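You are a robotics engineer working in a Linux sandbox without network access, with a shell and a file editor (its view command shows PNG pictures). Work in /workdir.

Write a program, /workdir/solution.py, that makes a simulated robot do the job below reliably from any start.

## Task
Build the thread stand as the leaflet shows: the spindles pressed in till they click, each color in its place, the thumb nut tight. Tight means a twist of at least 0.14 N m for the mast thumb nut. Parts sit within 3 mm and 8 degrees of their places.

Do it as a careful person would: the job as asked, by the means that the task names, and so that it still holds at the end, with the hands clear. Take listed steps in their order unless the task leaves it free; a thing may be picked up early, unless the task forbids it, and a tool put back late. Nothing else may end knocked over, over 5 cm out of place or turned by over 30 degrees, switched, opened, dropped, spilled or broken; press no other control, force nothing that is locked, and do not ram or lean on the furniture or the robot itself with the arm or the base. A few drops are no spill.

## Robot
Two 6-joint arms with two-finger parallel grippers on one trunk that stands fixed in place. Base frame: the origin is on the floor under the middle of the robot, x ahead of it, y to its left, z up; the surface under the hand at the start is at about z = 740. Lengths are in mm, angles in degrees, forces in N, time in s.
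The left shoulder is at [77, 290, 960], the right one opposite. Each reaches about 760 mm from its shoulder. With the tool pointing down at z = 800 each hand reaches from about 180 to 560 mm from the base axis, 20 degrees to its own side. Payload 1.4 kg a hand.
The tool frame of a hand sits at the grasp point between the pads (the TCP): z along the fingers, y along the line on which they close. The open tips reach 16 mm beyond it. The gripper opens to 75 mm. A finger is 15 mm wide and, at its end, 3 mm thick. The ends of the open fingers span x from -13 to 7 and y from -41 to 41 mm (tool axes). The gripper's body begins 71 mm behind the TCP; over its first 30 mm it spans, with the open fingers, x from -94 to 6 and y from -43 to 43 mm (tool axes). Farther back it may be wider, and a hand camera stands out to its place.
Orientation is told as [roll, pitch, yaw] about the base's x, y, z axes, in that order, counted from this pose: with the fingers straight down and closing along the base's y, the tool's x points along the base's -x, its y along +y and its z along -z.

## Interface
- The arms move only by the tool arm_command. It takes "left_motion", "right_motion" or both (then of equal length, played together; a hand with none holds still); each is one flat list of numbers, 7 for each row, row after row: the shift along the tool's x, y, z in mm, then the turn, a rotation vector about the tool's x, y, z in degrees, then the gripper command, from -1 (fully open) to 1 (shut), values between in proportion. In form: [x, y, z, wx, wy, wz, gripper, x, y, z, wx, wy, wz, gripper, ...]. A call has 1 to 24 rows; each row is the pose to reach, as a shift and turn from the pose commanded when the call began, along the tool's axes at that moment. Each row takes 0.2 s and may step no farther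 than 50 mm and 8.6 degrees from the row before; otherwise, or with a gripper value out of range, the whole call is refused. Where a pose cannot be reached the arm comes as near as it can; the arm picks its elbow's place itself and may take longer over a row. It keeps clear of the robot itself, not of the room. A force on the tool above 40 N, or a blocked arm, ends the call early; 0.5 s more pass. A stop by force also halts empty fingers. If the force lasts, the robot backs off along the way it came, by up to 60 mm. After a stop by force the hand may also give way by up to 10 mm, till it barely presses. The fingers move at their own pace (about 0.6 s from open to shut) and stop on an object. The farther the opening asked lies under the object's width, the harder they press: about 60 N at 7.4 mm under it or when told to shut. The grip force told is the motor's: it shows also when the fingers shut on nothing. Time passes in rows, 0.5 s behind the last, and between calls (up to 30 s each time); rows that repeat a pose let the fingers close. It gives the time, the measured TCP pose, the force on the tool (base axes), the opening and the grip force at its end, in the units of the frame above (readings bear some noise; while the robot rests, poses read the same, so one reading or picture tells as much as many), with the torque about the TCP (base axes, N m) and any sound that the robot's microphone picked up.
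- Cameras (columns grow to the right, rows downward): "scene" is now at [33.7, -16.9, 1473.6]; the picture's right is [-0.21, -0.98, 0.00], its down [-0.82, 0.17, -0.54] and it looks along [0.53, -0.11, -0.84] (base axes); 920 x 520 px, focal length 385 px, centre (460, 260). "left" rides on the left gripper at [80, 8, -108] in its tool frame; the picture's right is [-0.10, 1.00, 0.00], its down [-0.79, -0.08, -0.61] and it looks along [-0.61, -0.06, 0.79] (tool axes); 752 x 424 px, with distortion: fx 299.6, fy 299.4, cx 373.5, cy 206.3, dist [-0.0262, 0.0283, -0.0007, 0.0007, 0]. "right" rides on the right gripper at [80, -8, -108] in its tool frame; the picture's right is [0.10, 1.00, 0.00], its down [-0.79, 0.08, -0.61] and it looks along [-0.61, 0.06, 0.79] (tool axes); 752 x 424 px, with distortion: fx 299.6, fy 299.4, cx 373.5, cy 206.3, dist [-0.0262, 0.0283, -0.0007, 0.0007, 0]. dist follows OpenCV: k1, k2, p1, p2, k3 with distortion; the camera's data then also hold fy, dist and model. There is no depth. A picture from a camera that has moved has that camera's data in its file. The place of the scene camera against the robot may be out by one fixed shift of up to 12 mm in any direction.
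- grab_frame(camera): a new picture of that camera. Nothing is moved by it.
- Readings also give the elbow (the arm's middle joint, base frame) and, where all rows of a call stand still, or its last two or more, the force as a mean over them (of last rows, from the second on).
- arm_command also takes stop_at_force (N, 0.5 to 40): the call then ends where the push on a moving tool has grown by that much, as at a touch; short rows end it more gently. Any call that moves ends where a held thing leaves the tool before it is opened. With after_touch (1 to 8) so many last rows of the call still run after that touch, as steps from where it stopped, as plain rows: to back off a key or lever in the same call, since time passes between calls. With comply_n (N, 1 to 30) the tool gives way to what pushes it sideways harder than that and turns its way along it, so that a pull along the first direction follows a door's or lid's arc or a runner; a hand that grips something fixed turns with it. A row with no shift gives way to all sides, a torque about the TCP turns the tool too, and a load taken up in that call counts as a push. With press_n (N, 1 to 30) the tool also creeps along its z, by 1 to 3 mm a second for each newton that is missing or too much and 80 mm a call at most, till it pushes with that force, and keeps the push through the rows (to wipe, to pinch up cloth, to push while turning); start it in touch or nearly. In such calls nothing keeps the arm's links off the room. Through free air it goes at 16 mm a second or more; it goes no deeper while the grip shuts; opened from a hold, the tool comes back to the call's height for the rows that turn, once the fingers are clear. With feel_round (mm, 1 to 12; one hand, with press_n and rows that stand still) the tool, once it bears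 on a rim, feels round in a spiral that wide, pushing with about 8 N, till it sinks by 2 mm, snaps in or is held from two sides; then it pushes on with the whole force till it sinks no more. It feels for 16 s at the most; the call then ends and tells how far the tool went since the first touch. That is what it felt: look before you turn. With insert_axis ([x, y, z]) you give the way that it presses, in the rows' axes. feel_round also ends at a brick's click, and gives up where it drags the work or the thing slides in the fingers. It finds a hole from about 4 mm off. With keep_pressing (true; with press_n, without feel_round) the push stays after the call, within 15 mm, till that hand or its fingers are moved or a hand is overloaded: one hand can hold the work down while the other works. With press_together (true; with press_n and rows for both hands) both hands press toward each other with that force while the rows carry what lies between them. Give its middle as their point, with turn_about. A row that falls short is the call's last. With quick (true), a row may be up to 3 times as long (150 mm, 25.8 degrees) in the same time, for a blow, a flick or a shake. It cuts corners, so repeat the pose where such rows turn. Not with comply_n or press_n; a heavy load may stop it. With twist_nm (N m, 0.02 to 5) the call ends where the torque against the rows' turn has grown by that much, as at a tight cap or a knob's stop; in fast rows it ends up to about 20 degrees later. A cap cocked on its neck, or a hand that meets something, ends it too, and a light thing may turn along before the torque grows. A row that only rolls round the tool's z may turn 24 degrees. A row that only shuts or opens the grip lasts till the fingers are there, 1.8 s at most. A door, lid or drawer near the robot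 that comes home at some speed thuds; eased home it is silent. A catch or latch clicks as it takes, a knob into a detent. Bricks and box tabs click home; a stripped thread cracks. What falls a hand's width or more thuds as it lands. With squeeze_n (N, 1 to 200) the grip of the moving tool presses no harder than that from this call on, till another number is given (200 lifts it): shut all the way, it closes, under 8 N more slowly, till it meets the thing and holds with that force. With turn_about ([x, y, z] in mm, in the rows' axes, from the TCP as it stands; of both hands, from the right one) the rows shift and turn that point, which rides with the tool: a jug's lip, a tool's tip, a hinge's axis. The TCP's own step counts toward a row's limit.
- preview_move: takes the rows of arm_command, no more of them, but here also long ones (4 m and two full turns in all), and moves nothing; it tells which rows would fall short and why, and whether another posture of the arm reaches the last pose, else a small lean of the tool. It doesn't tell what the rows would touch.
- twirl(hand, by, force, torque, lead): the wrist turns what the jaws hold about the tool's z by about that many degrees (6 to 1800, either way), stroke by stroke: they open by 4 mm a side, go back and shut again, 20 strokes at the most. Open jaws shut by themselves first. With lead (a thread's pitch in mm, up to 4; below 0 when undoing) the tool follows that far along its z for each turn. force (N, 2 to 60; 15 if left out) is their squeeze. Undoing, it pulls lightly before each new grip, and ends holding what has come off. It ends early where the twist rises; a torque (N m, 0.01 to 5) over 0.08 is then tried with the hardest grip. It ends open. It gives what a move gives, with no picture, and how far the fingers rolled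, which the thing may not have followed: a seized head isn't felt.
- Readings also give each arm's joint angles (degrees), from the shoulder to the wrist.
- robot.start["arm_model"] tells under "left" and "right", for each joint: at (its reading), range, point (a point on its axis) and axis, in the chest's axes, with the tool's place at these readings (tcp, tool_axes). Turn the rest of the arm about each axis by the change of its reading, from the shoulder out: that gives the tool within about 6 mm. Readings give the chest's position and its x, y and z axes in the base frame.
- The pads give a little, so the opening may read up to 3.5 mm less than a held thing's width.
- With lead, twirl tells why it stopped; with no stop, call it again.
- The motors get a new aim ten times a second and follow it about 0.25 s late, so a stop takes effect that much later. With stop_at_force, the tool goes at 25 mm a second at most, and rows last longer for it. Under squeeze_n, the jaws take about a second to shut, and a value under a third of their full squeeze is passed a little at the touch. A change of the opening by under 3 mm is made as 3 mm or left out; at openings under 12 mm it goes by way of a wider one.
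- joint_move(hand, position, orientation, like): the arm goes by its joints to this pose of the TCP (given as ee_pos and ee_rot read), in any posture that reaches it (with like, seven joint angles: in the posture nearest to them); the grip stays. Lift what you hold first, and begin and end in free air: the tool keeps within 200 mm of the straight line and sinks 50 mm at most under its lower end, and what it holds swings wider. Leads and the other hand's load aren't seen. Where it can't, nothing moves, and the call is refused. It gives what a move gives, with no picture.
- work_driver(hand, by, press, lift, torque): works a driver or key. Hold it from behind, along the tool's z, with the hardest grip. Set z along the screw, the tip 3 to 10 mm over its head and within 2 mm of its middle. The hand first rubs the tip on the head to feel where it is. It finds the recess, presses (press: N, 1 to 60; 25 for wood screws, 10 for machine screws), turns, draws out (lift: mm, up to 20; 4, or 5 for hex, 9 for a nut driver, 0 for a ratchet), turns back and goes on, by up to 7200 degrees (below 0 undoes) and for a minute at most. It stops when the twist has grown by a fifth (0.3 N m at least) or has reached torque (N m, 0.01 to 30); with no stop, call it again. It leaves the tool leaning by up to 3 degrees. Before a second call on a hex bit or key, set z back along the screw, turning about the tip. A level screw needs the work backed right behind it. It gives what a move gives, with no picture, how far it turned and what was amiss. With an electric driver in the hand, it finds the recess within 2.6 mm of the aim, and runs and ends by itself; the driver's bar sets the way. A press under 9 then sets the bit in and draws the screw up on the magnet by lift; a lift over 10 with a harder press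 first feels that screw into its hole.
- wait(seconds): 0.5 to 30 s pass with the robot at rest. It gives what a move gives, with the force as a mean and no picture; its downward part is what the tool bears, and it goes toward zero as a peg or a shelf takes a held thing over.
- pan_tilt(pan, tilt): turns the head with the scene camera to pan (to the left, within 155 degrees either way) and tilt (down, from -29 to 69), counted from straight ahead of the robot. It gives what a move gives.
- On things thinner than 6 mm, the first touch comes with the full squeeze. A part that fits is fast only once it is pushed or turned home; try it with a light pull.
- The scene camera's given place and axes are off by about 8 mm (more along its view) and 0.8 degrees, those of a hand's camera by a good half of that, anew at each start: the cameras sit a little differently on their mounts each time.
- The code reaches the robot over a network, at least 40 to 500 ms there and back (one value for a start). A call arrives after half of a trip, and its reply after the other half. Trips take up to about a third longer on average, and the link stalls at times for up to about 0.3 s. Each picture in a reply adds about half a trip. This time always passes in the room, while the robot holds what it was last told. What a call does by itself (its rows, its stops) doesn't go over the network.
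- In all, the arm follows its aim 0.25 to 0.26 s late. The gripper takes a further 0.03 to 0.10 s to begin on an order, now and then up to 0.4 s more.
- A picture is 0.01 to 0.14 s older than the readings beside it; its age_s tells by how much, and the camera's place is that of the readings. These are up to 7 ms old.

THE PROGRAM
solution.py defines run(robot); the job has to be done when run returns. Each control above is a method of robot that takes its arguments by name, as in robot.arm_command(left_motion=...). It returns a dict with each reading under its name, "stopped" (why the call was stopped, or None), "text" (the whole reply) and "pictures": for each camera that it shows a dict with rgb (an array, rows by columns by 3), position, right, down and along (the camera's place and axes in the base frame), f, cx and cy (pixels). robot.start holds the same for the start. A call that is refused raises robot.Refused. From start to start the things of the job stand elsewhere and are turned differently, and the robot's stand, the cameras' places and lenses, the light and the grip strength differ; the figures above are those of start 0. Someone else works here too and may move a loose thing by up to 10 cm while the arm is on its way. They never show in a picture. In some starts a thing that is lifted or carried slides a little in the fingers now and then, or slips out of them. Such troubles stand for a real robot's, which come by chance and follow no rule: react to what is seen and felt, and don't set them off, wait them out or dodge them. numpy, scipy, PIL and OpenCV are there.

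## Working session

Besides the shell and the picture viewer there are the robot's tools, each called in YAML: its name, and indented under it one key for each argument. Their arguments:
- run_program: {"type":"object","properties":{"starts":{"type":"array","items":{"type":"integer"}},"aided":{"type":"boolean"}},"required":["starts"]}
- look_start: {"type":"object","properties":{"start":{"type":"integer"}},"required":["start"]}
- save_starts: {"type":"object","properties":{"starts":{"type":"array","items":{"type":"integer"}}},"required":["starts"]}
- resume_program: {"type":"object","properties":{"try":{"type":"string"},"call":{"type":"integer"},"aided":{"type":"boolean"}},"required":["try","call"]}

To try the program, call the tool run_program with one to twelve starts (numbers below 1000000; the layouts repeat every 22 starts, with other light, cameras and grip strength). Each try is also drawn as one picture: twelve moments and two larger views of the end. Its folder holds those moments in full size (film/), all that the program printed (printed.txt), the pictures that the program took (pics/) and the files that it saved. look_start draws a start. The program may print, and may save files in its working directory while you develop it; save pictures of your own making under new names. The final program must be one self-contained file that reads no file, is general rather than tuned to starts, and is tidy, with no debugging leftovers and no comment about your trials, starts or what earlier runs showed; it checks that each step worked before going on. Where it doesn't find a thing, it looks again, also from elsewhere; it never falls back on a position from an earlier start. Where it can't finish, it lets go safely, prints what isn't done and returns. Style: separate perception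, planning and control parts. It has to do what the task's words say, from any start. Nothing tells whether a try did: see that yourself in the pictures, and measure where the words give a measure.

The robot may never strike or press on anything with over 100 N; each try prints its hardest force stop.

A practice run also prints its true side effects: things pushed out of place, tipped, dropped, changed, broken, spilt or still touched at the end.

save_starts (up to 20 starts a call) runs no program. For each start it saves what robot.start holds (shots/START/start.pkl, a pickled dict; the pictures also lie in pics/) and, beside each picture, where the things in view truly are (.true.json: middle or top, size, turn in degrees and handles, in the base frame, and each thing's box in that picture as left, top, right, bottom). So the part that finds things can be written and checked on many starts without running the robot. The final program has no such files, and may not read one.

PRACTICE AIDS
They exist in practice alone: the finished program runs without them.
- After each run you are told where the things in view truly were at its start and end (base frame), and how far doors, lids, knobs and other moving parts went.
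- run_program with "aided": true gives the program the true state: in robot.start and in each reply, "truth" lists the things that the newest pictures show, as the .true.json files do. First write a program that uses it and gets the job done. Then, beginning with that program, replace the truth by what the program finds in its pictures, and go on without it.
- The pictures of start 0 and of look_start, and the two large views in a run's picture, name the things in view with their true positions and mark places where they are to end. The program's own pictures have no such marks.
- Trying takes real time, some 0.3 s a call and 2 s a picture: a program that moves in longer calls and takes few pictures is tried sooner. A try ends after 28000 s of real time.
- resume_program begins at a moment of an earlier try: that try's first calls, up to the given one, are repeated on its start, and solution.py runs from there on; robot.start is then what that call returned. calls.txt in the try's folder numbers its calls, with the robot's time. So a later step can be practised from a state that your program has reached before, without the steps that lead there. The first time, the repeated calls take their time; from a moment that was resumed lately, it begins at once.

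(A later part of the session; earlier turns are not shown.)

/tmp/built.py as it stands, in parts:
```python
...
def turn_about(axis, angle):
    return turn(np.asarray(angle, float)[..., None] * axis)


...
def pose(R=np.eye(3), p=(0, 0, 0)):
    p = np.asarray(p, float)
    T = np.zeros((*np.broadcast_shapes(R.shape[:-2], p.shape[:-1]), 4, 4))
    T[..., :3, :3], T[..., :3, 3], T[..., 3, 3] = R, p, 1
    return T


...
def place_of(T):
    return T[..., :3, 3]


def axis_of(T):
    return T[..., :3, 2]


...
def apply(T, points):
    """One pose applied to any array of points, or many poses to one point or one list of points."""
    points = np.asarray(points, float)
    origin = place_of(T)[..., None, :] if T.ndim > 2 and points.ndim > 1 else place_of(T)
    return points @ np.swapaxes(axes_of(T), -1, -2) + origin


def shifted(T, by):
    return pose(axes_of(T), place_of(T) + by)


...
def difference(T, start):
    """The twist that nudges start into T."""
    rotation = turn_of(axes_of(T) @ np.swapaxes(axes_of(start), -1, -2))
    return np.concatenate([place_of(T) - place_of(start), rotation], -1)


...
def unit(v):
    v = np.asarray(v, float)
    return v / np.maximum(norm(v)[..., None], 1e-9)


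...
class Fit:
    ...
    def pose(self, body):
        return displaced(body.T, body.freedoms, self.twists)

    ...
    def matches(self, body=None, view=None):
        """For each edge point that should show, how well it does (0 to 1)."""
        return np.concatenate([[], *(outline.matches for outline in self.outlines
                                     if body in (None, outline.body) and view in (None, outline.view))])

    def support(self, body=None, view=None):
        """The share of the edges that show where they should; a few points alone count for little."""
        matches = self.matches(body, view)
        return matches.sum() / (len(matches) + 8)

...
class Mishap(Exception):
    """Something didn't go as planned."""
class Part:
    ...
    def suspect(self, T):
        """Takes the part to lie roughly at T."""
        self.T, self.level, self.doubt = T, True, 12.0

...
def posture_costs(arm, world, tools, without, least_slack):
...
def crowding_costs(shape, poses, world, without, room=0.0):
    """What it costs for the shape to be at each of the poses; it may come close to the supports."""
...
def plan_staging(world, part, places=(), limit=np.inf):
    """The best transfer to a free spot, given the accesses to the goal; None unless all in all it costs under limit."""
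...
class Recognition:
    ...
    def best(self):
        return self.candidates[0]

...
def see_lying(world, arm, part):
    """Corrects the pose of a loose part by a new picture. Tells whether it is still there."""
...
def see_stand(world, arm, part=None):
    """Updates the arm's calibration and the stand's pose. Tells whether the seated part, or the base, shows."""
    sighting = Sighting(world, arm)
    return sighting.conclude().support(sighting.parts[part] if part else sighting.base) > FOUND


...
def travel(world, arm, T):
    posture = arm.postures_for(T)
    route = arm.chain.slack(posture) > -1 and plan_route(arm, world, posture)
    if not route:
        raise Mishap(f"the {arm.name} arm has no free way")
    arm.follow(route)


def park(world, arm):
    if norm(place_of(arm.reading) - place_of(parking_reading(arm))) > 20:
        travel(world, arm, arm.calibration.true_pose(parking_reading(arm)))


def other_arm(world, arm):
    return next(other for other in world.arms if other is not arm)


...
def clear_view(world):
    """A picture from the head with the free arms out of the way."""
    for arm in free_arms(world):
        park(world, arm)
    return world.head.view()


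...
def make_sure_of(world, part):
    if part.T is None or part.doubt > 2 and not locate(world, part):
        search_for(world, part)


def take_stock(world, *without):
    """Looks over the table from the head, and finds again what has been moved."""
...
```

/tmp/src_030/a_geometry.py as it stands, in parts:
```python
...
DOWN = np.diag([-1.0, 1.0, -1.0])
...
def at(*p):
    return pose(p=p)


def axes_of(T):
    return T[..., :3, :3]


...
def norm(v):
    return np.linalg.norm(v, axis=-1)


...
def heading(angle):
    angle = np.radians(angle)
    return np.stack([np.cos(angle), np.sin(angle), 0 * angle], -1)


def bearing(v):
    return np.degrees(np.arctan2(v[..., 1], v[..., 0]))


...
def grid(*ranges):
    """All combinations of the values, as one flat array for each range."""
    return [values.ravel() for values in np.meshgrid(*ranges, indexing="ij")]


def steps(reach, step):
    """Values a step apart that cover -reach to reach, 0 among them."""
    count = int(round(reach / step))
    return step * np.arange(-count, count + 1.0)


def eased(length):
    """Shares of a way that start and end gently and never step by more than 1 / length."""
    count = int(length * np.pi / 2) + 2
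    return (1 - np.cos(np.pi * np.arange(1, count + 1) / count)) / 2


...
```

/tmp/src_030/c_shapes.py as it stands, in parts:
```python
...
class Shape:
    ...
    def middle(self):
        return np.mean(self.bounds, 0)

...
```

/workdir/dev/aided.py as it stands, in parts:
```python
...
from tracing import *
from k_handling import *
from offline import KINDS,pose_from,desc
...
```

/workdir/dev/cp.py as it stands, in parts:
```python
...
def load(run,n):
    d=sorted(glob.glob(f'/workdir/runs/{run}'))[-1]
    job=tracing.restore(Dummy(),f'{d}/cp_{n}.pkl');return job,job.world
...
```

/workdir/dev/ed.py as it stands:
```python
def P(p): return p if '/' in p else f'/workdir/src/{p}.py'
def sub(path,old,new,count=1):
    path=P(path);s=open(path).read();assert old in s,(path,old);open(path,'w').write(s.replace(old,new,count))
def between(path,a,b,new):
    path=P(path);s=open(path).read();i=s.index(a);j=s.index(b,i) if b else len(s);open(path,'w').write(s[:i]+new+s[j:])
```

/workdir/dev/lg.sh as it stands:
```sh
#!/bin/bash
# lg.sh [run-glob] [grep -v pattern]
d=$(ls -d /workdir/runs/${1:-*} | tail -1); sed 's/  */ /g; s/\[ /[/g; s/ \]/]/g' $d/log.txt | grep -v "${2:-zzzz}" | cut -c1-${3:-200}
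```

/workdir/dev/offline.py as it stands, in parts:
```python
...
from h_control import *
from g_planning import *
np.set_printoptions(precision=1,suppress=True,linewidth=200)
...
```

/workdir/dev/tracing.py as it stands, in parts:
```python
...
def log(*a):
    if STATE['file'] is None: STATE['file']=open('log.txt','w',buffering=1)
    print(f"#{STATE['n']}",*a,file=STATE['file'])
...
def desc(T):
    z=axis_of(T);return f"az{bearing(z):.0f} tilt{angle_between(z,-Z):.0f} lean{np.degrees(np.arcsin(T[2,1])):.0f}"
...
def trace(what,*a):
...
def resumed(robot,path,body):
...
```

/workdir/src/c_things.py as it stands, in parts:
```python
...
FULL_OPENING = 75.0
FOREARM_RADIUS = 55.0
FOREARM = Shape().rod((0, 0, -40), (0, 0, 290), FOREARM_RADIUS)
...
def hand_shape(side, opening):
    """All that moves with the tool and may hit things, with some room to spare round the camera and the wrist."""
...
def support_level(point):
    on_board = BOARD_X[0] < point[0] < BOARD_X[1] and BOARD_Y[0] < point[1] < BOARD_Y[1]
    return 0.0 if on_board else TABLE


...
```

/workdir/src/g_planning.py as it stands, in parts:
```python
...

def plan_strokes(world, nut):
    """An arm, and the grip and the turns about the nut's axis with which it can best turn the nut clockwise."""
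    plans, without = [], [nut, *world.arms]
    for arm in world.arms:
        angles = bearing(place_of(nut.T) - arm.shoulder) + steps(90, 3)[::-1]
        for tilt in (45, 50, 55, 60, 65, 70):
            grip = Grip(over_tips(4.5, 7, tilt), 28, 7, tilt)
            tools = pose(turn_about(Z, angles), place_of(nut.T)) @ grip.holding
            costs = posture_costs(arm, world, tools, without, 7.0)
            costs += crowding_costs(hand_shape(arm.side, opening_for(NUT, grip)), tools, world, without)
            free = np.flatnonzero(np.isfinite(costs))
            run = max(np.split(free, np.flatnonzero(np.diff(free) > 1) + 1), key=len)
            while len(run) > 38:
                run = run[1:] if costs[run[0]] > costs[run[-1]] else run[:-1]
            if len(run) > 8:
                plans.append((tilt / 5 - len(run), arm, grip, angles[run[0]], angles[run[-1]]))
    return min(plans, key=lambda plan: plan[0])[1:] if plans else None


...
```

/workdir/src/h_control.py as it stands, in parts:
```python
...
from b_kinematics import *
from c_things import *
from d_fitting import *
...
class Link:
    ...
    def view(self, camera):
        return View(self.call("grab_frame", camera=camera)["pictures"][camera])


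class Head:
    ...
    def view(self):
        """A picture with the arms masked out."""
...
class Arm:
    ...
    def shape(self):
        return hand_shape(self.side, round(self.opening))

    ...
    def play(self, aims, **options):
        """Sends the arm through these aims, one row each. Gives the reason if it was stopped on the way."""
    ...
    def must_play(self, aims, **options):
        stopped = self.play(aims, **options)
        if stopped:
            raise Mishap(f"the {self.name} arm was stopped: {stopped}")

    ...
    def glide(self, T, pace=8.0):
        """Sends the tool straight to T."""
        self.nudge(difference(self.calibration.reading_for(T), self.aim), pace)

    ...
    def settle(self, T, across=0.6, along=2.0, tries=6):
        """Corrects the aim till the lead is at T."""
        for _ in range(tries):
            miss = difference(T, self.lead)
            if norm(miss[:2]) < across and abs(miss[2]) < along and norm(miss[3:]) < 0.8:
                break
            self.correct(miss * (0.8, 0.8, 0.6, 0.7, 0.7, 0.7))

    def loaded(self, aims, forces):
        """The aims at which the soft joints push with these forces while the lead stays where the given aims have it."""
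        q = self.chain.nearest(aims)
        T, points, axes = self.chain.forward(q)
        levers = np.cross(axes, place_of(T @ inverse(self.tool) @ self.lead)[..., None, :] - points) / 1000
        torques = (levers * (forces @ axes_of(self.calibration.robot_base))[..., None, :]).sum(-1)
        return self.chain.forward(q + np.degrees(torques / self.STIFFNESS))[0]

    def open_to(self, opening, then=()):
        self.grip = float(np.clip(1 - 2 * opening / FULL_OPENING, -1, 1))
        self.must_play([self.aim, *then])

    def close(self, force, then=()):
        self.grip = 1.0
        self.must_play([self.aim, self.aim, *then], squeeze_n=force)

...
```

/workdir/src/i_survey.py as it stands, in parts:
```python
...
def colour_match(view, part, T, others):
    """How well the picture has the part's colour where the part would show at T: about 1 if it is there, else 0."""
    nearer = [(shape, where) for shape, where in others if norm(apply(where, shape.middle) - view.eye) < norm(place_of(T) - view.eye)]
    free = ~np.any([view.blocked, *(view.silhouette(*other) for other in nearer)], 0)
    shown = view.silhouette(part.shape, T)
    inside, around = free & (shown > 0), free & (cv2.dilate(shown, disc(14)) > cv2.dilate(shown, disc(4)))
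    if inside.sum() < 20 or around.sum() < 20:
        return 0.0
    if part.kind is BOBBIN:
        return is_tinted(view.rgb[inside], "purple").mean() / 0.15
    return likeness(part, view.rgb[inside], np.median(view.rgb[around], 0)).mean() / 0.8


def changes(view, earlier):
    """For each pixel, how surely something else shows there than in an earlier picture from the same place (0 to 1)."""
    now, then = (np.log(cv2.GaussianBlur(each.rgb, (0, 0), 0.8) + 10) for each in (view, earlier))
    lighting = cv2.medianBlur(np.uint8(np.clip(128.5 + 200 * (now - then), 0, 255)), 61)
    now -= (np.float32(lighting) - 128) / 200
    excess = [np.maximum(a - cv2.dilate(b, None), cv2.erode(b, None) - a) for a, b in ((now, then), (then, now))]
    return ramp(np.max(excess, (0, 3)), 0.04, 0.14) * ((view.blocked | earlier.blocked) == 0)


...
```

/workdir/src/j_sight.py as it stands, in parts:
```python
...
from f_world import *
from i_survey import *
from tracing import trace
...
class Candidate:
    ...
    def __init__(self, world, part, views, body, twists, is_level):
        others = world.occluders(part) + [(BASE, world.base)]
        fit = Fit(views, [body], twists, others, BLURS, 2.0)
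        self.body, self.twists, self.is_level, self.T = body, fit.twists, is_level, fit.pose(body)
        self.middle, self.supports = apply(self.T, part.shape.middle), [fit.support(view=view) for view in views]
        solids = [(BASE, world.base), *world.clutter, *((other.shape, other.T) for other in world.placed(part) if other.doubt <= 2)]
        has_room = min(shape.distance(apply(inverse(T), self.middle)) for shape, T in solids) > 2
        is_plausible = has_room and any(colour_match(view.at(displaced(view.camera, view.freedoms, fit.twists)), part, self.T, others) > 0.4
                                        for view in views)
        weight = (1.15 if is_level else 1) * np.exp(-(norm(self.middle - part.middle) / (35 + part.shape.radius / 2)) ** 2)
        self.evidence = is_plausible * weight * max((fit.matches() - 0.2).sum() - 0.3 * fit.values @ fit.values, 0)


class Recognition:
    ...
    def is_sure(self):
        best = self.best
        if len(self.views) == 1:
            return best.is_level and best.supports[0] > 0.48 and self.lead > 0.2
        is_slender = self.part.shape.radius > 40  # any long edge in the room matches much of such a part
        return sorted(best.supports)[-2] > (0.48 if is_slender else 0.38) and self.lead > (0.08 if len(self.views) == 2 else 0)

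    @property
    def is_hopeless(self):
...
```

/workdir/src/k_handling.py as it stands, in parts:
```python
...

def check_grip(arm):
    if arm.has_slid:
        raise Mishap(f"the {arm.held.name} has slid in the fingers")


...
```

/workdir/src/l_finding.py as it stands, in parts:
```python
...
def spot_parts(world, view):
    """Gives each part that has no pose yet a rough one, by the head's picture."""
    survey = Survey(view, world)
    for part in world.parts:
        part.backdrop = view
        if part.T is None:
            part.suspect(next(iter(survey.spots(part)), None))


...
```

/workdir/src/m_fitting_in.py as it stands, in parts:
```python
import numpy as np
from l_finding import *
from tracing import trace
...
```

```bash
cd /workdir; export OMP_NUM_THREADS=1 OPENBLAS_NUM_THREADS=1; cat > /tmp/q.py <<'E'
import sys;sys.path[:0]=['/workdir/dev']
from cp import *
job,w=load('030_start66',54)
for p in w.parts: print(p.name,p.middle.round())
print([ (s.bounds) for s,T in w.clutter])
E
python3 /tmp/q.py; sed -n 1,141p src/a_geometry.py | grep -n "def " ; grep -n "def \|class " src/c_shapes.py
```

```text
mast [134. 184.  14.]
guide bar [ 122. -200.   12.]
spindle [-31. 168.  47.]
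spindle [-31. 210.  47.]
spindle [-31. 252.  47.]
red cone [ -46. -304.   31.]
yellow cone [-120.  -99.   20.]
blue cone [ -14. -383.   20.]
thumb nut [  29. -235.    8.]
cone holder [ 38. 324.  14.]
cone holder [-75. 276.  14.]
cone holder [226. 167.   3.]
bobbin [124.  25.   6.]
[(array([258., 180., -11.]), array([427., 640., 289.])), (array([  53.67, -571.16,  -11.  ]), array([ 257.13, -375.6 ,   44.  ]))]
11:def turn(vector):
16:def turn_about(axis, angle):
20:def turn_of(R):
24:def pose(R=np.eye(3), p=(0, 0, 0)):
31:def at(*p):
35:def axes_of(T):
39:def place_of(T):
43:def axis_of(T):
47:def inverse(T):
52:def apply(T, points):
59:def shifted(T, by):
63:def pivoted(T, R, pivot):
67:def nudged(T, twist):
72:def moved(T, twist, pivot):
77:def difference(T, start):
83:def twist_about(pivot, T, start):
88:def norm(v):
92:def unit(v):
97:def heading(angle):
102:def bearing(v):
106:def wrapped(angle):
110:def angle_between(a, b):
114:def swing(a, b):
122:def grid(*ranges):
127:def steps(reach, step):
133:def eased(length):
139:def tool_pose(p, azimuth=0.0, tilt=0.0, roll=0.0):
9:class Shape:
12:    def __init__(self):
15:    def hull(self, points):
22:    def block(self, xs, ys, zs, frame=np.eye(4)):
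25:    def rod(self, a, b, radius):
30:    def outline(self, points, closed=True):
35:    def rectangle(self, xs, ys, z):
38:    def box(self, xs, ys, zs, foot=True):
45:    def rim(self, radius, z, centre=(0, 0)):
49:    def frustum(self, low, high, centre=(0, 0), rims=(True, True)):
57:    def edges(self, eye, spacing):
78:    def hides(self, eye, points, margin=-0.5):
92:    def samples(self):
103:    def bounds(self):
107:    def middle(self):
111:    def radius(self):
114:    def distance(self, points):
120:    def gaps(self, poses, other, where, enough=25.0):
```

```bash
cd /workdir; cat > solution.py <<'E'
import sys;sys.path[:0]=['/workdir/src','/workdir/dev']
import n_job,tracing
from n_job import *
def body(job,w):
    arm=w.arms[0];clear_view(w);arm.open_to(34)
    def low(T):
        hs=arm.shape
        return [round(float(apply(T,c)[:,2].min()-TABLE),1) for c in hs.corners]
    for tilt,lean in((35,0),(62,0),(78,0),(66,30),(66,-30),(70,50)):
        R=turn_about(X,lean)@turn_about(-Y,tilt)@DOWN
        T=pose(turn_about(Z,0)@R,(60,470,0))
        T=shifted(T,(25-min(low(T)))*Z)
        try: travel(w,arm,T)
        except Mishap as m: tracing.log(tilt,lean,m);continue
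        try: see_stand(w,arm)
        except Exception as e: tracing.log(e)
        arm.glide(T)
        for k in range(9):
            s=arm.play([shifted(arm.aim,-(3 if k else 10)*Z)]*2+[shifted(arm.aim,-(6 if k else 13)*Z)]*2)
            l=low(arm.tool);tracing.log(tilt,lean,k,'min',min(l),'idx',int(np.argmin(l)),'fingers',min(l[:4]),'cam',l[6:8],'aim-read',difference(arm.aim,arm.reading).round(1),s)
            if s or difference(arm.aim,arm.reading)[2]<-14: break
        arm.glide(T)
def run(robot): tracing.resumed(robot,'/workdir/runs/030_start66/cp_54.pkl',body)
E
```

```text
(no output)
```

resume_program:
  try: "030_start66"
  call: 54

```text
start 66: the program ran to its end; ended at 235 s after 73 calls; force stops 0; side effects: none; picture: runs/034_start66/film.png
truly, at the start (base frame, mm): cone holder middle [429.0, 156.0, 765.0], turned 86.0 degrees; red thread cone middle [458.0, -424.0, 780.0], turned -68.0 degrees; cone holder middle [594.0, 181.0, 765.0], turned 82.0 degrees; yellow thread cone middle [384.0, -219.0, 769.0], turned 152.0 degrees; cone holder middle [729.0, 49.0, 754.0], turned -88.0 degrees; blue thread cone middle [490.0, -502.0, 769.0], turned -67.0 degrees; square mast middle [638.0, 64.0, 765.0], turned 44.0 degrees; guide bar middle [627.0, -320.0, 763.0], turned -90.0 degrees; wound bobbin middle [628.0, -95.0, 757.0], turned -90.0 degrees; spindle middle [473.0, 132.0, 797.0], turned -90.0 degrees; spindle middle [473.0, 90.0, 797.0], turned -90.0 degrees; spindle middle [473.0, 48.0, 797.0], turned -90.0 degrees; mast thumb nut middle [533.0, -355.0, 758.0], turned -138.0 degrees; jar sealer middle [365.0, 680.0, 970.0], turned 0.0 degrees; thread stand base middle [504.0, -120.0, 771.0], turned -90.0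 degrees; jar sealer pump middle [435.0, 700.0, 996.0], slid to -0.0 (shut 0.0, open 40.0)
truly, at the end (base frame, mm): cone holder middle [429.0, 156.0, 765.0], turned 86.0 degrees; red thread cone middle [458.0, -424.0, 780.0], turned -68.0 degrees; cone holder middle [541.0, 204.0, 765.0], turned 82.0 degrees; yellow thread cone middle [384.0, -219.0, 769.0], turned 152.0 degrees; cone holder middle [729.0, 49.0, 754.0], turned -88.0 degrees; blue thread cone middle [490.0, -502.0, 769.0], turned -67.0 degrees; square mast middle [638.0, 64.0, 765.0], turned 44.0 degrees; guide bar middle [627.0, -320.0, 763.0], turned -90.0 degrees; wound bobbin middle [628.0, -95.0, 757.0], turned -90.0 degrees; spindle middle [473.0, 132.0, 797.0], turned -90.0 degrees; spindle middle [473.0, 90.0, 797.0], turned -90.0 degrees; spindle middle [473.0, 48.0, 797.0], turned -90.0 degrees; mast thumb nut middle [533.0, -355.0, 758.0], turned -138.0 degrees; new plum jam jar middle [580.0, 580.0, 896.0], turned -10.0 degrees; new apple sauce jar middle [680.0, 580.0, 896.0], turned -10.0 degrees; canning lid middle [580.0, 580.0, 951.0], turned -10.0 degrees
truly, parts that move: jar sealer pump slides from 0 (shut) to 40 (open) mm: -0 at the start, -0 to -0 on the way, -0 at the end
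```

```bash
cd /workdir; dev/lg.sh 034_start66 look 170
```

```text
#63 35 0 0 min 16.0 idx 0 fingers 16.0 cam [62.5, 72.7] aim-read [-1.7 -0.2 -4.1 -0.1 0.3 0.2] None
#64 35 0 1 min 9.3 idx 0 fingers 9.3 cam [56.0, 66.3] aim-read [-1. -0.6 -3.5 -0.1 0.2 0.2] None
#65 35 0 2 min 2.7 idx 0 fingers 2.7 cam [49.2, 59.4] aim-read [-1.5 -0.6 -2.9 -0.1 0.3 0.2] None
#66 35 0 3 min 0.3 idx 0 fingers 0.3 cam [47.4, 57.6] aim-read [-0.9 -0.4 -6.6 -0.1 0.1 0.2] None
#67 35 0 4 min 0.0 idx 0 fingers 0.0 cam [47.1, 57.3] aim-read [-0.9 -0.6 -12.3 -0.1 0.1 0.2] None
#68 35 0 5 min -0.2 idx 0 fingers -0.2 cam [46.9, 57.1] aim-read [-0.9 -0.6 -18.1 -0.1 0.1 0.2] None
#73 62 0 0 min 13.5 idx 6 fingers 36.8 cam [13.5, 25.6] aim-read [0.8 0.3 -0.7 -0.1 -0.3 -0.1] None
#74 62 0 1 min 7.4 idx 6 fingers 30.7 cam [7.4, 19.5] aim-read [0.6 0.3 -0.6 -0.1 -0.3 -0.1] None
#75 62 0 2 min 1.7 idx 6 fingers 25.0 cam [1.7, 13.8] aim-read [-0.1 -0.1 -0.9 -0.1 -0.3 -0.1] None
#76 62 0 3 min -4.4 idx 6 fingers 18.9 cam [-4.4, 7.7] aim-read [0.6 0.1 -0.8 -0.1 -0.3 -0.1] None
#77 62 0 4 min -4.6 idx 6 fingers 18.7 cam [-4.6, 7.5] aim-read [0.5 0. -6.6 -0.1 -0.3 -0.1] None
#78 62 0 5 min -4.7 idx 6 fingers 18.4 cam [-4.7, 7.4] aim-read [0.6 -0.2 -12.3 -0.1 -0.4 -0.1] None
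#79 62 0 6 min -5.0 idx 6 fingers 17.6 cam [-5.0, 7.1] aim-read [0.5 -0.1 -17.5 -0.1 -0.6 -0.1] None
#85 78 0 0 min 11.4 idx 6 fingers 80.9 cam [11.4, 27.8] aim-read [1. -0.6 0.6 -0.2 -0. 0.1] None
#86 78 0 1 min 5.3 idx 6 fingers 74.8 cam [5.3, 21.7] aim-read [0.6 -0.6 0.8 -0.2 -0. 0.2] None
#87 78 0 2 min -0.6 idx 6 fingers 69.0 cam [-0.6, 15.8] aim-read [1. -0.7 0.7 -0.2 -0. 0.1] None
#88 78 0 3 min -5.0 idx 6 fingers 64.8 cam [-5.0, 11.4] aim-read [0.1 -0.8 -1.1 -0.3 0.1 0.1] None
#89 78 0 4 min -5.4 idx 6 fingers 65.4 cam [-5.4, 11.0] aim-read [-0.4 -1.3 -7.6 -0.3 0.5 -0.] None
#90 78 0 5 min -5.7 idx 6 fingers 66.3 cam [-5.7, 10.9] aim-read [-0.9 -1.9 -14.3 -0.4 0.9 -0.2] None
#96 66 30 0 min 13.1 idx 6 fingers 34.8 cam [13.1, 27.0] aim-read [0.3 -1. -0.5 0.1 -0.2 0.] None
#97 66 30 1 min 6.7 idx 6 fingers 28.1 cam [6.7, 20.6] aim-read [1. -0.7 0.2 0. -0.3 -0.] None
#98 66 30 2 min 0.8 idx 6 fingers 22.2 cam [0.8, 14.7] aim-read [0.9 -0.9 0.1 0. -0.3 -0.] None
#99 66 30 3 min -4.3 idx 6 fingers 17.5 cam [-4.3, 9.7] aim-read [0.2 -1.1 -1.2 0. -0.1 -0.1] None
#100 66 30 4 min -5.9 idx 6 fingers 17.0 cam [-5.9, 8.1] aim-read [-1.4 -2. -6.6 -0.4 0.3 -0.3] None
#101 66 30 5 min -6.3 idx 6 fingers 15.8 cam [-6.3, 7.5] aim-read [-2.1 -3.5 -11.6 -1.6 0.3 -0.6] None
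#102 66 30 6 min -6.9 idx 6 fingers 15.1 cam [-6.9, 6.9] aim-read [-2.5 -4.7 -17.1 -2.9 0.5 -1.2] None
#108 66 -30 0 min 11.7 idx 6 fingers 42.0 cam [11.7, 26.2] aim-read [0.2 0.3 0.1 -0.2 0.1 -0.] None
#109 66 -30 1 min 5.9 idx 6 fingers 36.3 cam [5.9, 20.4] aim-read [-0.1 0.1 -0.2 -0.2 0.1 -0.] None
#110 66 -30 2 min 0.4 idx 6 fingers 30.6 cam [0.4, 14.9] aim-read [-0.1 -0.2 -0.6 -0.1 0.1 -0.] None
#111 66 -30 3 min -5.7 idx 6 fingers 24.9 cam [-5.7, 8.9] aim-read [0. -0.5 -0.8 -0.1 0.2 -0.] None
#112 66 -30 4 min -5.9 idx 6 fingers 24.4 cam [-5.9, 8.7] aim-read [-0.2 -0.4 -6.5 0.4 0.1 0.] None
#113 66 -30 5 min -6.3 idx 6 fingers 24.0 cam [-6.3, 8.3] aim-read [-0.5 -0.5 -12.4 1.8 0.2 0.] None
#114 66 -30 6 min -6.3 idx 6 fingers 23.7 cam [-6.3, 8.3] aim-read [-0.7 -1.1 -18.4 3. 0.3 0.1] None
#120 70 50 0 min 13.2 idx 6 fingers 27.5 cam [13.2, 24.9] aim-read [0.2 -1.4 -0.4 0.1 -0.3 -0.] None
#121 70 50 1 min 7.6 idx 6 fingers 21.9 cam [7.6, 19.3] aim-read [0.5 -1.1 -0.8 0.1 -0.3 -0.] None
#122 70 50 2 min 0.9 idx 6 fingers 15.2 cam [0.9, 12.6] aim-read [0.7 -1.4 -0. 0.1 -0.3 -0.] None
#123 70 50 3 min -4.0 idx 6 fingers 10.3 cam [-4.0, 7.7] aim-read [-0.2 -1.5 -1.1 0.1 -0.3 -0.] None
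#124 70 50 4 min -6.4 idx 6 fingers 8.4 cam [-6.4, 5.3] aim-read [-1.5 -0.9 -6.1 -0.5 0.4 0.] None
#125 70 50 5 min -6.3 idx 6 fingers 7.9 cam [-6.3, 5.3] aim-read [-3.1 -3.2 -12.8 -1.6 1. -0.2] None
#126 70 50 6 min -6.7 idx 6 fingers 6.3 cam [-6.7, 4.7] aim-read [-4.1 -4.8 -18.2 -2.9 1.3 -0.5] None
#127 END 235.3
```

```bash
cd /workdir; sed -n 85,132p src/c_shapes.py; sed -n 120,141p src/a_geometry.py; cat > /tmp/e1.py <<'E'
import sys;sys.path[:0]=['/workdir/dev']
from ed import *
sub('i_survey','''def changes(view, earlier):
    """For each pixel, how surely something else shows there than in an earlier picture from the same place (0 to 1)."""
    now, then = (np.log(cv2.GaussianBlur(each.rgb, (0, 0), 0.8) + 10) for each in (view, earlier))
''','''class Snapshot:
    """As much of a view as it takes to tell later what has changed."""

    def __init__(self, view):
        self.rgb, self.blocked = np.uint8(view.rgb), view.blocked


def changes(view, earlier):
    """For each pixel, how surely something else shows there than in an earlier picture from the same place (0 to 1)."""
    now, then = (np.log(cv2.GaussianBlur(np.float32(each.rgb), (0, 0), 0.8) + 10) for each in (view, earlier))
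''')
sub('l_finding','''        part.backdrop = view
        if part.T is None:''','''        part.backdrop = Snapshot(view)
        if part.T is None:''')
sub('l_finding','''            part.backdrop = view
    return view''','''            part.backdrop = Snapshot(view)
    return view''')
sub('g_planning','''def plan_strokes(''','''def plan_drag(world, part):
    """An arm, a pose at which its shut fingertips bear on a part that lies far out, and a way to draw it nearer; or None."""
    top = (*part.middle[:2], apply(part.T, part.shape.samples)[:, 2].max())
    plans, without = [], [part, *world.arms]
    for arm in world.arms:
        outward = bearing(part.middle - arm.shoulder)
        angles, lengths = grid(outward + 180 + steps(70, 10), range(15, 61, 5))
        ways = lengths[:, None] * heading(angles)
        gains = norm((part.middle - arm.shoulder)[:2]) - norm((part.middle + ways - arm.shoulder)[:, :2])
        for share in (0.5, 1.1):
            gains -= crowding_costs(part.shape, shifted(part.T, share * ways + Z), world, without)
        gains[[support_level(part.middle + 1.3 * way) != support_level(part.middle) for way in ways]] = -np.inf
        way = ways[gains.argmax()]
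        azimuths, tilts, leans = grid(outward + steps(30, 10), range(45, 80, 2), steps(45, 15))
        tools = pose(turn_about(Z, azimuths) @ turn_about(X, leans) @ turn_about(-Y, tilts) @ DOWN, top) @ at(*-FINGERTIP)
        costs = (leans / 25) ** 2 - gains.max() / 4
        for station in (tools, shifted(tools, way), shifted(tools, LIFT * Z)):
            costs += posture_costs(arm, world, station, without, 1.5)
            costs += crowding_costs(hand_shape(arm.side, 0), station, world, without) / 2
        if gains.max() > 6 and np.isfinite(costs.min()):
            plans.append((costs.min(), arm, tools[costs.argmin()], way))
    return min(plans, key=lambda plan: plan[0])[1:] if plans else None


def plan_strokes(''')
sub('c_things','''FOREARM_RADIUS = 55.0''','''FINGERTIP = np.array([7.0, 0, 15.2])  # the edge of the shut fingers that is lowest when they point down and outward
FOREARM_RADIUS = 55.0''')
sub('k_handling','''def check_grip(arm):''','''def drag(world, part, arm, tool, way):
    """Sets the shut fingertips on top of the part and draws it along its support."""
    planned = part.middle
    park(world, other_arm(world, arm))
    arm.open_to(FULL_OPENING / 2)
    travel(world, arm, shifted(tool, LIFT * Z))
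    if not see_lying(world, arm, part) or norm(part.middle - planned) > 8:
        part.doubt = 12.0
        raise Mishap(f"the {part.name} isn't where it was")
    tool = shifted(tool, part.middle - planned)
    arm.close(10)
    arm.glide(shifted(tool, 5 * Z), pace=5.0)
    arm.settle(shifted(tool, 4 * Z), across=1.0, along=2.0)
    trace("slid", arm, tool)
    start = shifted(arm.aim, -5 * Z)
    shifts = np.outer(np.r_[0, 0, 0, eased(norm(way) / 4), 1], way @ axes_of(arm.calibration.robot_base))
    forces = -2.0 * np.outer(np.minimum(np.arange(len(shifts)) / 2, 1), Z)
    arm.must_play(arm.loaded(shifted(start, shifts), forces))
    trace("slid", arm, shifted(tool, way))
    arm.glide(shifted(arm.tool, LIFT * Z), pace=5.0)
    arm.open_to(FULL_OPENING / 2)
    part.suspect(shifted(part.T, way))


def check_grip(arm):''')
E
python3 /tmp/e1.py; export OMP_NUM_THREADS=1 OPENBLAS_NUM_THREADS=1; cat > /tmp/q.py <<'E'
import sys,time;sys.path[:0]=['/workdir/dev']
from cp import *
job,w=load('030_start66',54)
h=max((p for p in w.parts if p.kind is HOLDER),key=lambda p:p.middle[0])
for x,y in((226,167),(243,150),(255,150),(265,150),(275,150),(227,98)):
    h.T=at(x,y,-11);t=time.time();r=plan_drag(w,h)
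    print(x,y,r and (r[0].name,tracing.desc(r[1]),r[2].round()),round(time.time()-t,1))
E
python3 /tmp/q.py
```

```text
            rate = (points - eye) @ planes[:, :3].T
            reach = -outside / np.where(np.abs(rate) < 1e-9, 1e-9, rate)
            enter = np.where(rate < 0, reach, 0).max(1)
            hidden |= enter < np.where(rate >= 0, reach, 1).min(1).clip(max=1)
        return hidden

    @cached_property
    def samples(self):
        """The solids' corners, and points between them on the surface."""
        between_corners = []
        for corners in self.corners:
            for face in ConvexHull(corners).simplices:
                for a, b in zip(corners[face], corners[np.roll(face, 1)]):
                    between_corners.append(np.linspace(a, b, min(int(norm(b - a) / 9) + 2, 60)))
        points = np.concatenate(between_corners)
        return np.concatenate([*self.corners, points[np.unique((points / 11).round(), axis=0, return_index=True)[1]]])

    @cached_property
    def bounds(self):
        return self.samples.min(0), self.samples.max(0)

    @cached_property
    def middle(self):
        return np.mean(self.bounds, 0)

    @cached_property
    def radius(self):
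        return norm(self.samples - self.middle).max()

    def distance(self, points):
        """About how far the points lie outside, never too much."""
        columns = points.reshape(-1, 3).T
        outside = [(planes[:, :3] @ columns + planes[:, 3:]).max(0) for planes in self.solids]
        return np.min(outside, 0).reshape(points.shape[:-1])

    def gaps(self, poses, other, where, enough=25.0):
        """The room between this shape at each of the poses and the other shape, up to enough."""
        relative = inverse(where) @ poses
        gaps = np.full(len(poses), enough)
        near = np.flatnonzero(other.distance(apply(relative, self.middle)) < self.radius + enough)
        for a, b, T in ((self, other, relative[near]), (other, self, inverse(relative[near]))):
            within = b.distance(apply(T, a.middle)) < a.radius + enough
            samples = np.c_[a.samples, np.ones(len(a.samples))].T.astype(np.float32)
            x, y, z = (T[within, i].astype(np.float32) @ samples for i in range(3))
            low, high = np.float32(b.bounds[0] - enough), np.float32(b.bounds[1] + enough)
            close = (x > low[0]) & (x < high[0]) & (y > low[1]) & (y < high[1]) & (z > low[2]) & (z < high[2])
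            np.minimum.at(gaps, near[within][close.nonzero()[0]], b.distance(np.c_[x[close], y[close], z[close]]))
        return gaps


def grid(*ranges):
    """All combinations of the values, as one flat array for each range."""
    return [values.ravel() for values in np.meshgrid(*ranges, indexing="ij")]


def steps(reach, step):
    """Values a step apart that cover -reach to reach, 0 among them."""
    count = int(round(reach / step))
    return step * np.arange(-count, count + 1.0)


def eased(length):
    """Shares of a way that start and end gently and never step by more than 1 / length."""
    count = int(length * np.pi / 2) + 2
    return (1 - np.cos(np.pi * np.arange(1, count + 1) / count)) / 2


def tool_pose(p, azimuth=0.0, tilt=0.0, roll=0.0):
    """The tool at p, its fingers tilted from straight down toward azimuth, then rolled about them."""
    return pose(turn_about(Z, azimuth) @ turn_about(-Y, tilt) @ DOWN @ turn_about(Z, roll), p)
226 167 ('left', 'az-16 tilt64 lean30', array([-18.,  57.,   0.])) 0.9
243 150 ('left', 'az-23 tilt64 lean45', array([-33.,  44.,   0.])) 0.6
255 150 None 0.5
265 150 None 0.6
275 150 None 0.5
227 98 ('right', 'az35 tilt64 lean-30', array([-19., -57.,   0.])) 0.6
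```

```bash
cd /workdir; cat > /tmp/drag_sol.py <<'E'
import sys;sys.path[:0]=['/workdir/src','/workdir/dev']
import n_job,tracing
from n_job import *
def body(job,w):
    for p in w.parts: p.backdrop=None
    h=max((p for p in w.parts if p.kind is HOLDER),key=lambda p:p.middle[0])
    take_stock(w)
    for k in range(2):
        plan=plan_drag(w,h)
        tracing.log('drag',h.middle,plan and (plan[0].name,tracing.desc(plan[1]),plan[2]))
        if not plan: break
        drag(w,h,*plan)
        make_sure_of(w,h)
        tracing.trace('plan',h,plan_staging(w,h))
def run(robot): tracing.resumed(robot,'/workdir/runs/RUN/cp_CALL.pkl',body)
E
sed 's/RUN/030_start66/; s/CALL/54/' /tmp/drag_sol.py > solution.py
```

```text
(no output)
```

resume_program:
  try: "030_start66"
  call: 54
  aided: true

```text
start 66: the program ran to its end; ended at 197 s after 33 calls; force stops 0; side effects: none; picture: runs/035_start66/film.png
truly, at the start (base frame, mm): cone holder middle [429.0, 156.0, 765.0], turned 86.0 degrees; red thread cone middle [458.0, -424.0, 780.0], turned -68.0 degrees; cone holder middle [594.0, 181.0, 765.0], turned 82.0 degrees; yellow thread cone middle [384.0, -219.0, 769.0], turned 152.0 degrees; cone holder middle [729.0, 49.0, 754.0], turned -88.0 degrees; blue thread cone middle [490.0, -502.0, 769.0], turned -67.0 degrees; square mast middle [638.0, 64.0, 765.0], turned 44.0 degrees; guide bar middle [627.0, -320.0, 763.0], turned -90.0 degrees; wound bobbin middle [628.0, -95.0, 757.0], turned -90.0 degrees; spindle middle [473.0, 132.0, 797.0], turned -90.0 degrees; spindle middle [473.0, 90.0, 797.0], turned -90.0 degrees; spindle middle [473.0, 48.0, 797.0], turned -90.0 degrees; mast thumb nut middle [533.0, -355.0,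 758.0], turned -138.0 degrees; jar sealer middle [365.0, 680.0, 970.0], turned 0.0 degrees; thread stand base middle [504.0, -120.0, 771.0], turned -90.0 degrees; jar sealer pump middle [435.0, 700.0, 996.0], slid to -0.0 (shut 0.0, open 40.0)
truly, at the end (base frame, mm): cone holder middle [429.0, 156.0, 765.0], turned 86.0 degrees; red thread cone middle [458.0, -424.0, 780.0], turned -68.0 degrees; cone holder middle [541.0, 204.0, 765.0], turned 82.0 degrees; yellow thread cone middle [384.0, -219.0, 769.0], turned 152.0 degrees; cone holder middle [708.0, 149.0, 754.0], turned -75.0 degrees; blue thread cone middle [490.0, -502.0, 769.0], turned -67.0 degrees; square mast middle [638.0, 64.0, 765.0], turned 44.0 degrees; guide bar middle [627.0, -320.0, 763.0], turned -90.0 degrees; wound bobbin middle [628.0, -95.0, 757.0], turned -90.0 degrees; spindle middle [473.0, 132.0, 797.0], turned -90.0 degrees; spindle middle [473.0, 90.0, 797.0], turned -90.0 degrees; spindle middle [473.0, 48.0, 797.0], turned -90.0 degrees; mast thumb nut middle [533.0, -355.0, 758.0], turned -138.0 degrees; thread stand leaflet middle [865.0, 270.0, 873.0], turned -90.0 degrees; thread stand parts board middle [558.0, -120.0, 753.0], turned -90.0 degrees; thread stand base middle [504.0, -120.0, 771.0], turned -90.0 degrees
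truly, parts that move: jar sealer pump slides from 0 (shut) to 40 (open) mm: -0 at the start, -0 to -0 on the way, -0 at the end; jar sealer head slides from 0 (shut) to 36 (open) mm: 0.2 at the start, 0.2 to 0.2 on the way, 0.2 at the end
```

```bash
cd /workdir; dev/lg.sh 035_start66 look 170
```

```text
#57 base 0.7917020351740369 [0.78 -0.08 0. 0. 0. -0.11]
#57 drag [225.9 167.45 3.27] ('left', 'az-16 tilt64 lean30', array([-18.24, 57.16, 0.]))
#61 fit cone holder [0] 0.64/232 [0.3 -1.2 0. -0.1 0. -0.] err[1.7 -2.7 0.3] tilt 0.1/0 base [0.2 0.1 0.]
#65 slid off[-0.2 0.3 4.3 0.2 0. -0.] push[1.7 -0.7 -1.2] F[-1.3 -0.1 -0.4] w0.0
#67 slid off[-0.5 -8.3 -2.2 -0.3 -0.5 -0.8] push[-2.7 1.4 -0.8] F[2. -1. 3.1] w0.0
#72 recognise cone holder [1] sup [0.57] lvl True lead 0.78 ev 88 SURE [206. 217. 3.] err[1.7 0.9 0.2] tilt 0.1/0
#72 PLAN cone holder [206. 217. 3.] left final=False cost 2.2 az-20 tilt50 lean0 hold az0 tilt50 lean0 to [-34. 459. -11.]
#72 drag [206.18 216.91 3.24] ('left', 'az-29 tilt59 lean0', array([-0.98, 59.99, 0.]))
#76 fit cone holder [2] 0.64/172 [0.3 -1.2 -0. -0. -0. -0.] err[2. -0.3 0.2] tilt 0.1/0 base [0.2 0.1 0.]
#80 slid off[0. -0.9 4.7 0. -0.1 -0.1] push[0.9 -0.2 -0.9] F[4.3 -1. -1.2] w0.0
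#82 slid off[-0.2 -5. -4.1 -0.1 -0.3 -0.6] push[-2.1 1.5 -0.8] F[1.4 -0.6 1.9] w0.0
#87 recognise cone holder [3] sup [0.56] lvl True lead 0.73 ev 89 SURE [205. 269. 3.] err[1.9 -0.2 0.3] tilt 0.1/0
#87 PLAN cone holder [205. 269. 3.] left final=False cost 1.0 az-0 tilt50 lean-0 hold az0 tilt50 lean0 to [-34. 459. -11.]
#87 END 196.3
```

```bash
cd /workdir; cat > /tmp/e2.py <<'E'
import sys;sys.path[:0]=['/workdir/dev']
from ed import *
sub('i_survey','''    """How well the picture has the part's colour where the part would show at T: about 1 if it is there, else 0."""
''','''    """How well the picture has the part's colour where the part would show at T: about 1 if it is there, else 0."""
    if part.kind is BOBBIN and abs(axis_of(T) @ unit(place_of(T) - view.eye)) > 0.88:
        return 0.5  # its thread is hidden behind its flange
''')
sub('j_sight','''        self.middle, self.supports = apply(self.T, part.shape.middle), [fit.support(view=view) for view in views]
''','''        self.middle, self.supports = apply(self.T, part.shape.middle), [fit.support(view=view) for view in views]
        self.is_missed = any(len(fit.matches(view=view)) > 50 and fit.support(view=view) < 0.15 for view in views)
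''')
sub('j_sight','''        is_slender = self.part.shape.radius > 40  # any long edge in the room matches much of such a part
        return sorted(best.supports)[-2] > (0.48 if is_slender else 0.38) and self.lead > (0.08 if len(self.views) == 2 else 0)
''','''        is_slender = self.part.shape.radius > 40  # any long edge in the room matches much of such a part
        shows_twice = sorted(best.supports)[-2] > (0.48 if is_slender else 0.38)
        return shows_twice and not best.is_missed and self.lead > (0.08 if len(self.views) == 2 else 0)
''')
E
python3 /tmp/e2.py; dev/lg.sh 030_start45 "zzz" 190 | grep -n "bobbin" | head -30
```

```text
36:#44 recognise bobbin [12] sup [0.32] lvl True lead 0.00 ev 0 - [-80. -346. -5.] err[6.4 -261.8 -5.1] tilt 0.0/41
42:#52 recognise bobbin [14] sup [0.35] lvl True lead 0.00 ev 0 - [-88. -83. -5.] err[-1.2 0.8 -5.1] tilt 0.1/41
45:#55 recognise bobbin [15] sup [0.36] lvl True lead 0.00 ev 0 - [-79. -352. -5.] err[7.8 -268.1 -5.1] tilt 0.1/41
48:#57 recognise bobbin [16] sup [0.4] lvl True lead 0.00 ev 0 - [-113. -226. -5.] err[-26.8 -141.7 -5.2] tilt 0.0/41
53:#61 recognise bobbin [18] sup [0.27] lvl True lead 0.00 ev 0 - [76. -414. -5.] err[162.1 -330.3 -5.1] tilt 0.0/41
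56:#64 recognise bobbin [19] sup [0.25] lvl True lead 0.00 ev 0 - [-89. -84. -5.] err[-2.6 0.1 -5.2] tilt 0.0/41
63:#71 recognise bobbin [22] sup [0.] lvl True lead 0.00 ev 0 - [-131. 121. -5.] err[-44.8 204.9 -5.2] tilt 0.0/41
68:#75 recognise bobbin [24] sup [0.12] lvl True lead 0.00 ev 0 - [96. -374. -5.] err[182.5 -290.1 -5.1] tilt 0.0/41
71:#78 recognise bobbin [25] sup [0.21] lvl True lead 0.00 ev 0 - [33. -83. 15.] err[119.9 1.4 15.4] tilt 0.0/41
78:#88 recognise bobbin [28] sup [0.17] lvl True lead 0.00 ev 0 - [-40. 377. -5.] err[46.1 461.4 -5.2] tilt 0.0/41
83:#93 recognise bobbin [30] sup [0.18] lvl True lead 0.00 ev 0 - [81. 607. -5.] err[167.7 691.1 -5.3] tilt 0.0/41
86:#95 recognise bobbin [31] sup [0.09] lvl True lead 0.00 ev 0 - [11. 490. -5.] err[97.4 573.6 -5.3] tilt 0.0/41
91:#101 recognise bobbin [33] sup [0.4] lvl True lead 0.00 ev 0 - [-115. -226. -5.] err[-28.3 -142.3 -5.2] tilt 0.0/41
94:#104 recognise bobbin [34] sup [0.11] lvl True lead 0.00 ev 0 - [-97. -198. -5.] err[-10.4 -114.3 -5.3] tilt 0.0/41
99:#109 recognise bobbin [36] sup [0.06] lvl True lead 0.00 ev 0 - [253. -505. -5.] err[339.7 -420.9 -5.1] tilt 0.0/41
102:#112 recognise bobbin [37] sup [0.2] lvl True lead 0.00 ev 0 - [157. -399. -5.] err[243.5 -314.9 -5.3] tilt 0.1/41
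107:#116 recognise bobbin [39] sup [0.] lvl True lead 0.00 ev 0 - [-129. 124. -5.] err[-42.6 207.6 -5.2] tilt 0.0/41
110:#119 recognise bobbin [40] sup [0.27] lvl True lead 0.00 ev 0 - [-4. 383. -5.] err[82.2 466.6 -5.2] tilt 0.0/41
111:#119 MISHAP the bobbin doesn't show anywhere @ search_for < make_sure_of
115:#125 recognise bobbin [41] sup [0.39] lvl True lead 0.00 ev 0 - [-82. -352. -5.] err[4.7 -267.9 -5.2] tilt 0.0/41
118:#127 recognise bobbin [42] sup [0.32] lvl True lead 0.00 ev 0 - [-118. -229. -5.] err[-31.3 -144.6 -5.2] tilt 0.0/41
121:#129 recognise bobbin [43] sup [0.31] lvl True lead 0.00 ev 0 - [-86. -216. -5.] err[0.4 -132.2 -5.2] tilt 0.0/41
126:#133 recognise bobbin [45] sup [0.27] lvl True lead 0.00 ev 0 - [73. -411. -5.] err[159.3 -327. -5.2] tilt 0.0/41
133:#139 recognise bobbin [48] sup [0.] lvl True lead 0.00 ev 0 - [-131. 121. -5.] err[-44.9 204.8 -5.2] tilt 0.0/41
138:#143 recognise bobbin [50] sup [0.18] lvl True lead 0.00 ev 0 - [98. -371. -5.] err[184.3 -287.1 -5.1] tilt 0.0/41
141:#146 recognise bobbin [51] sup [0.] lvl True lead 0.00 ev 0 - [63. 26. 6.] err[149.6 109.8 5.8] tilt 0.0/41
146:#153 recognise bobbin [53] sup [0.37] lvl True lead 0.00 ev 0 - [-87. -83. -5.] err[-0.9 0.9 -5.] tilt 0.1/41
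151:#158 recognise bobbin [55] sup [0.18] lvl True lead 0.00 ev 0 - [-41. 377. -5.] err[45.3 461.4 -5.1] tilt 0.0/41
156:#163 recognise bobbin [57] sup [0.37] lvl True lead 0.00 ev 0 - [162. -207. 6.] err[248.2 -122.7 5.8] tilt 0.0/41
159:#165 recognise bobbin [58] sup [0.39] lvl True lead 0.00 ev 0 - [165. -224. 6.] err[251.7 -139.5 5.8] tilt 0.0/41
```

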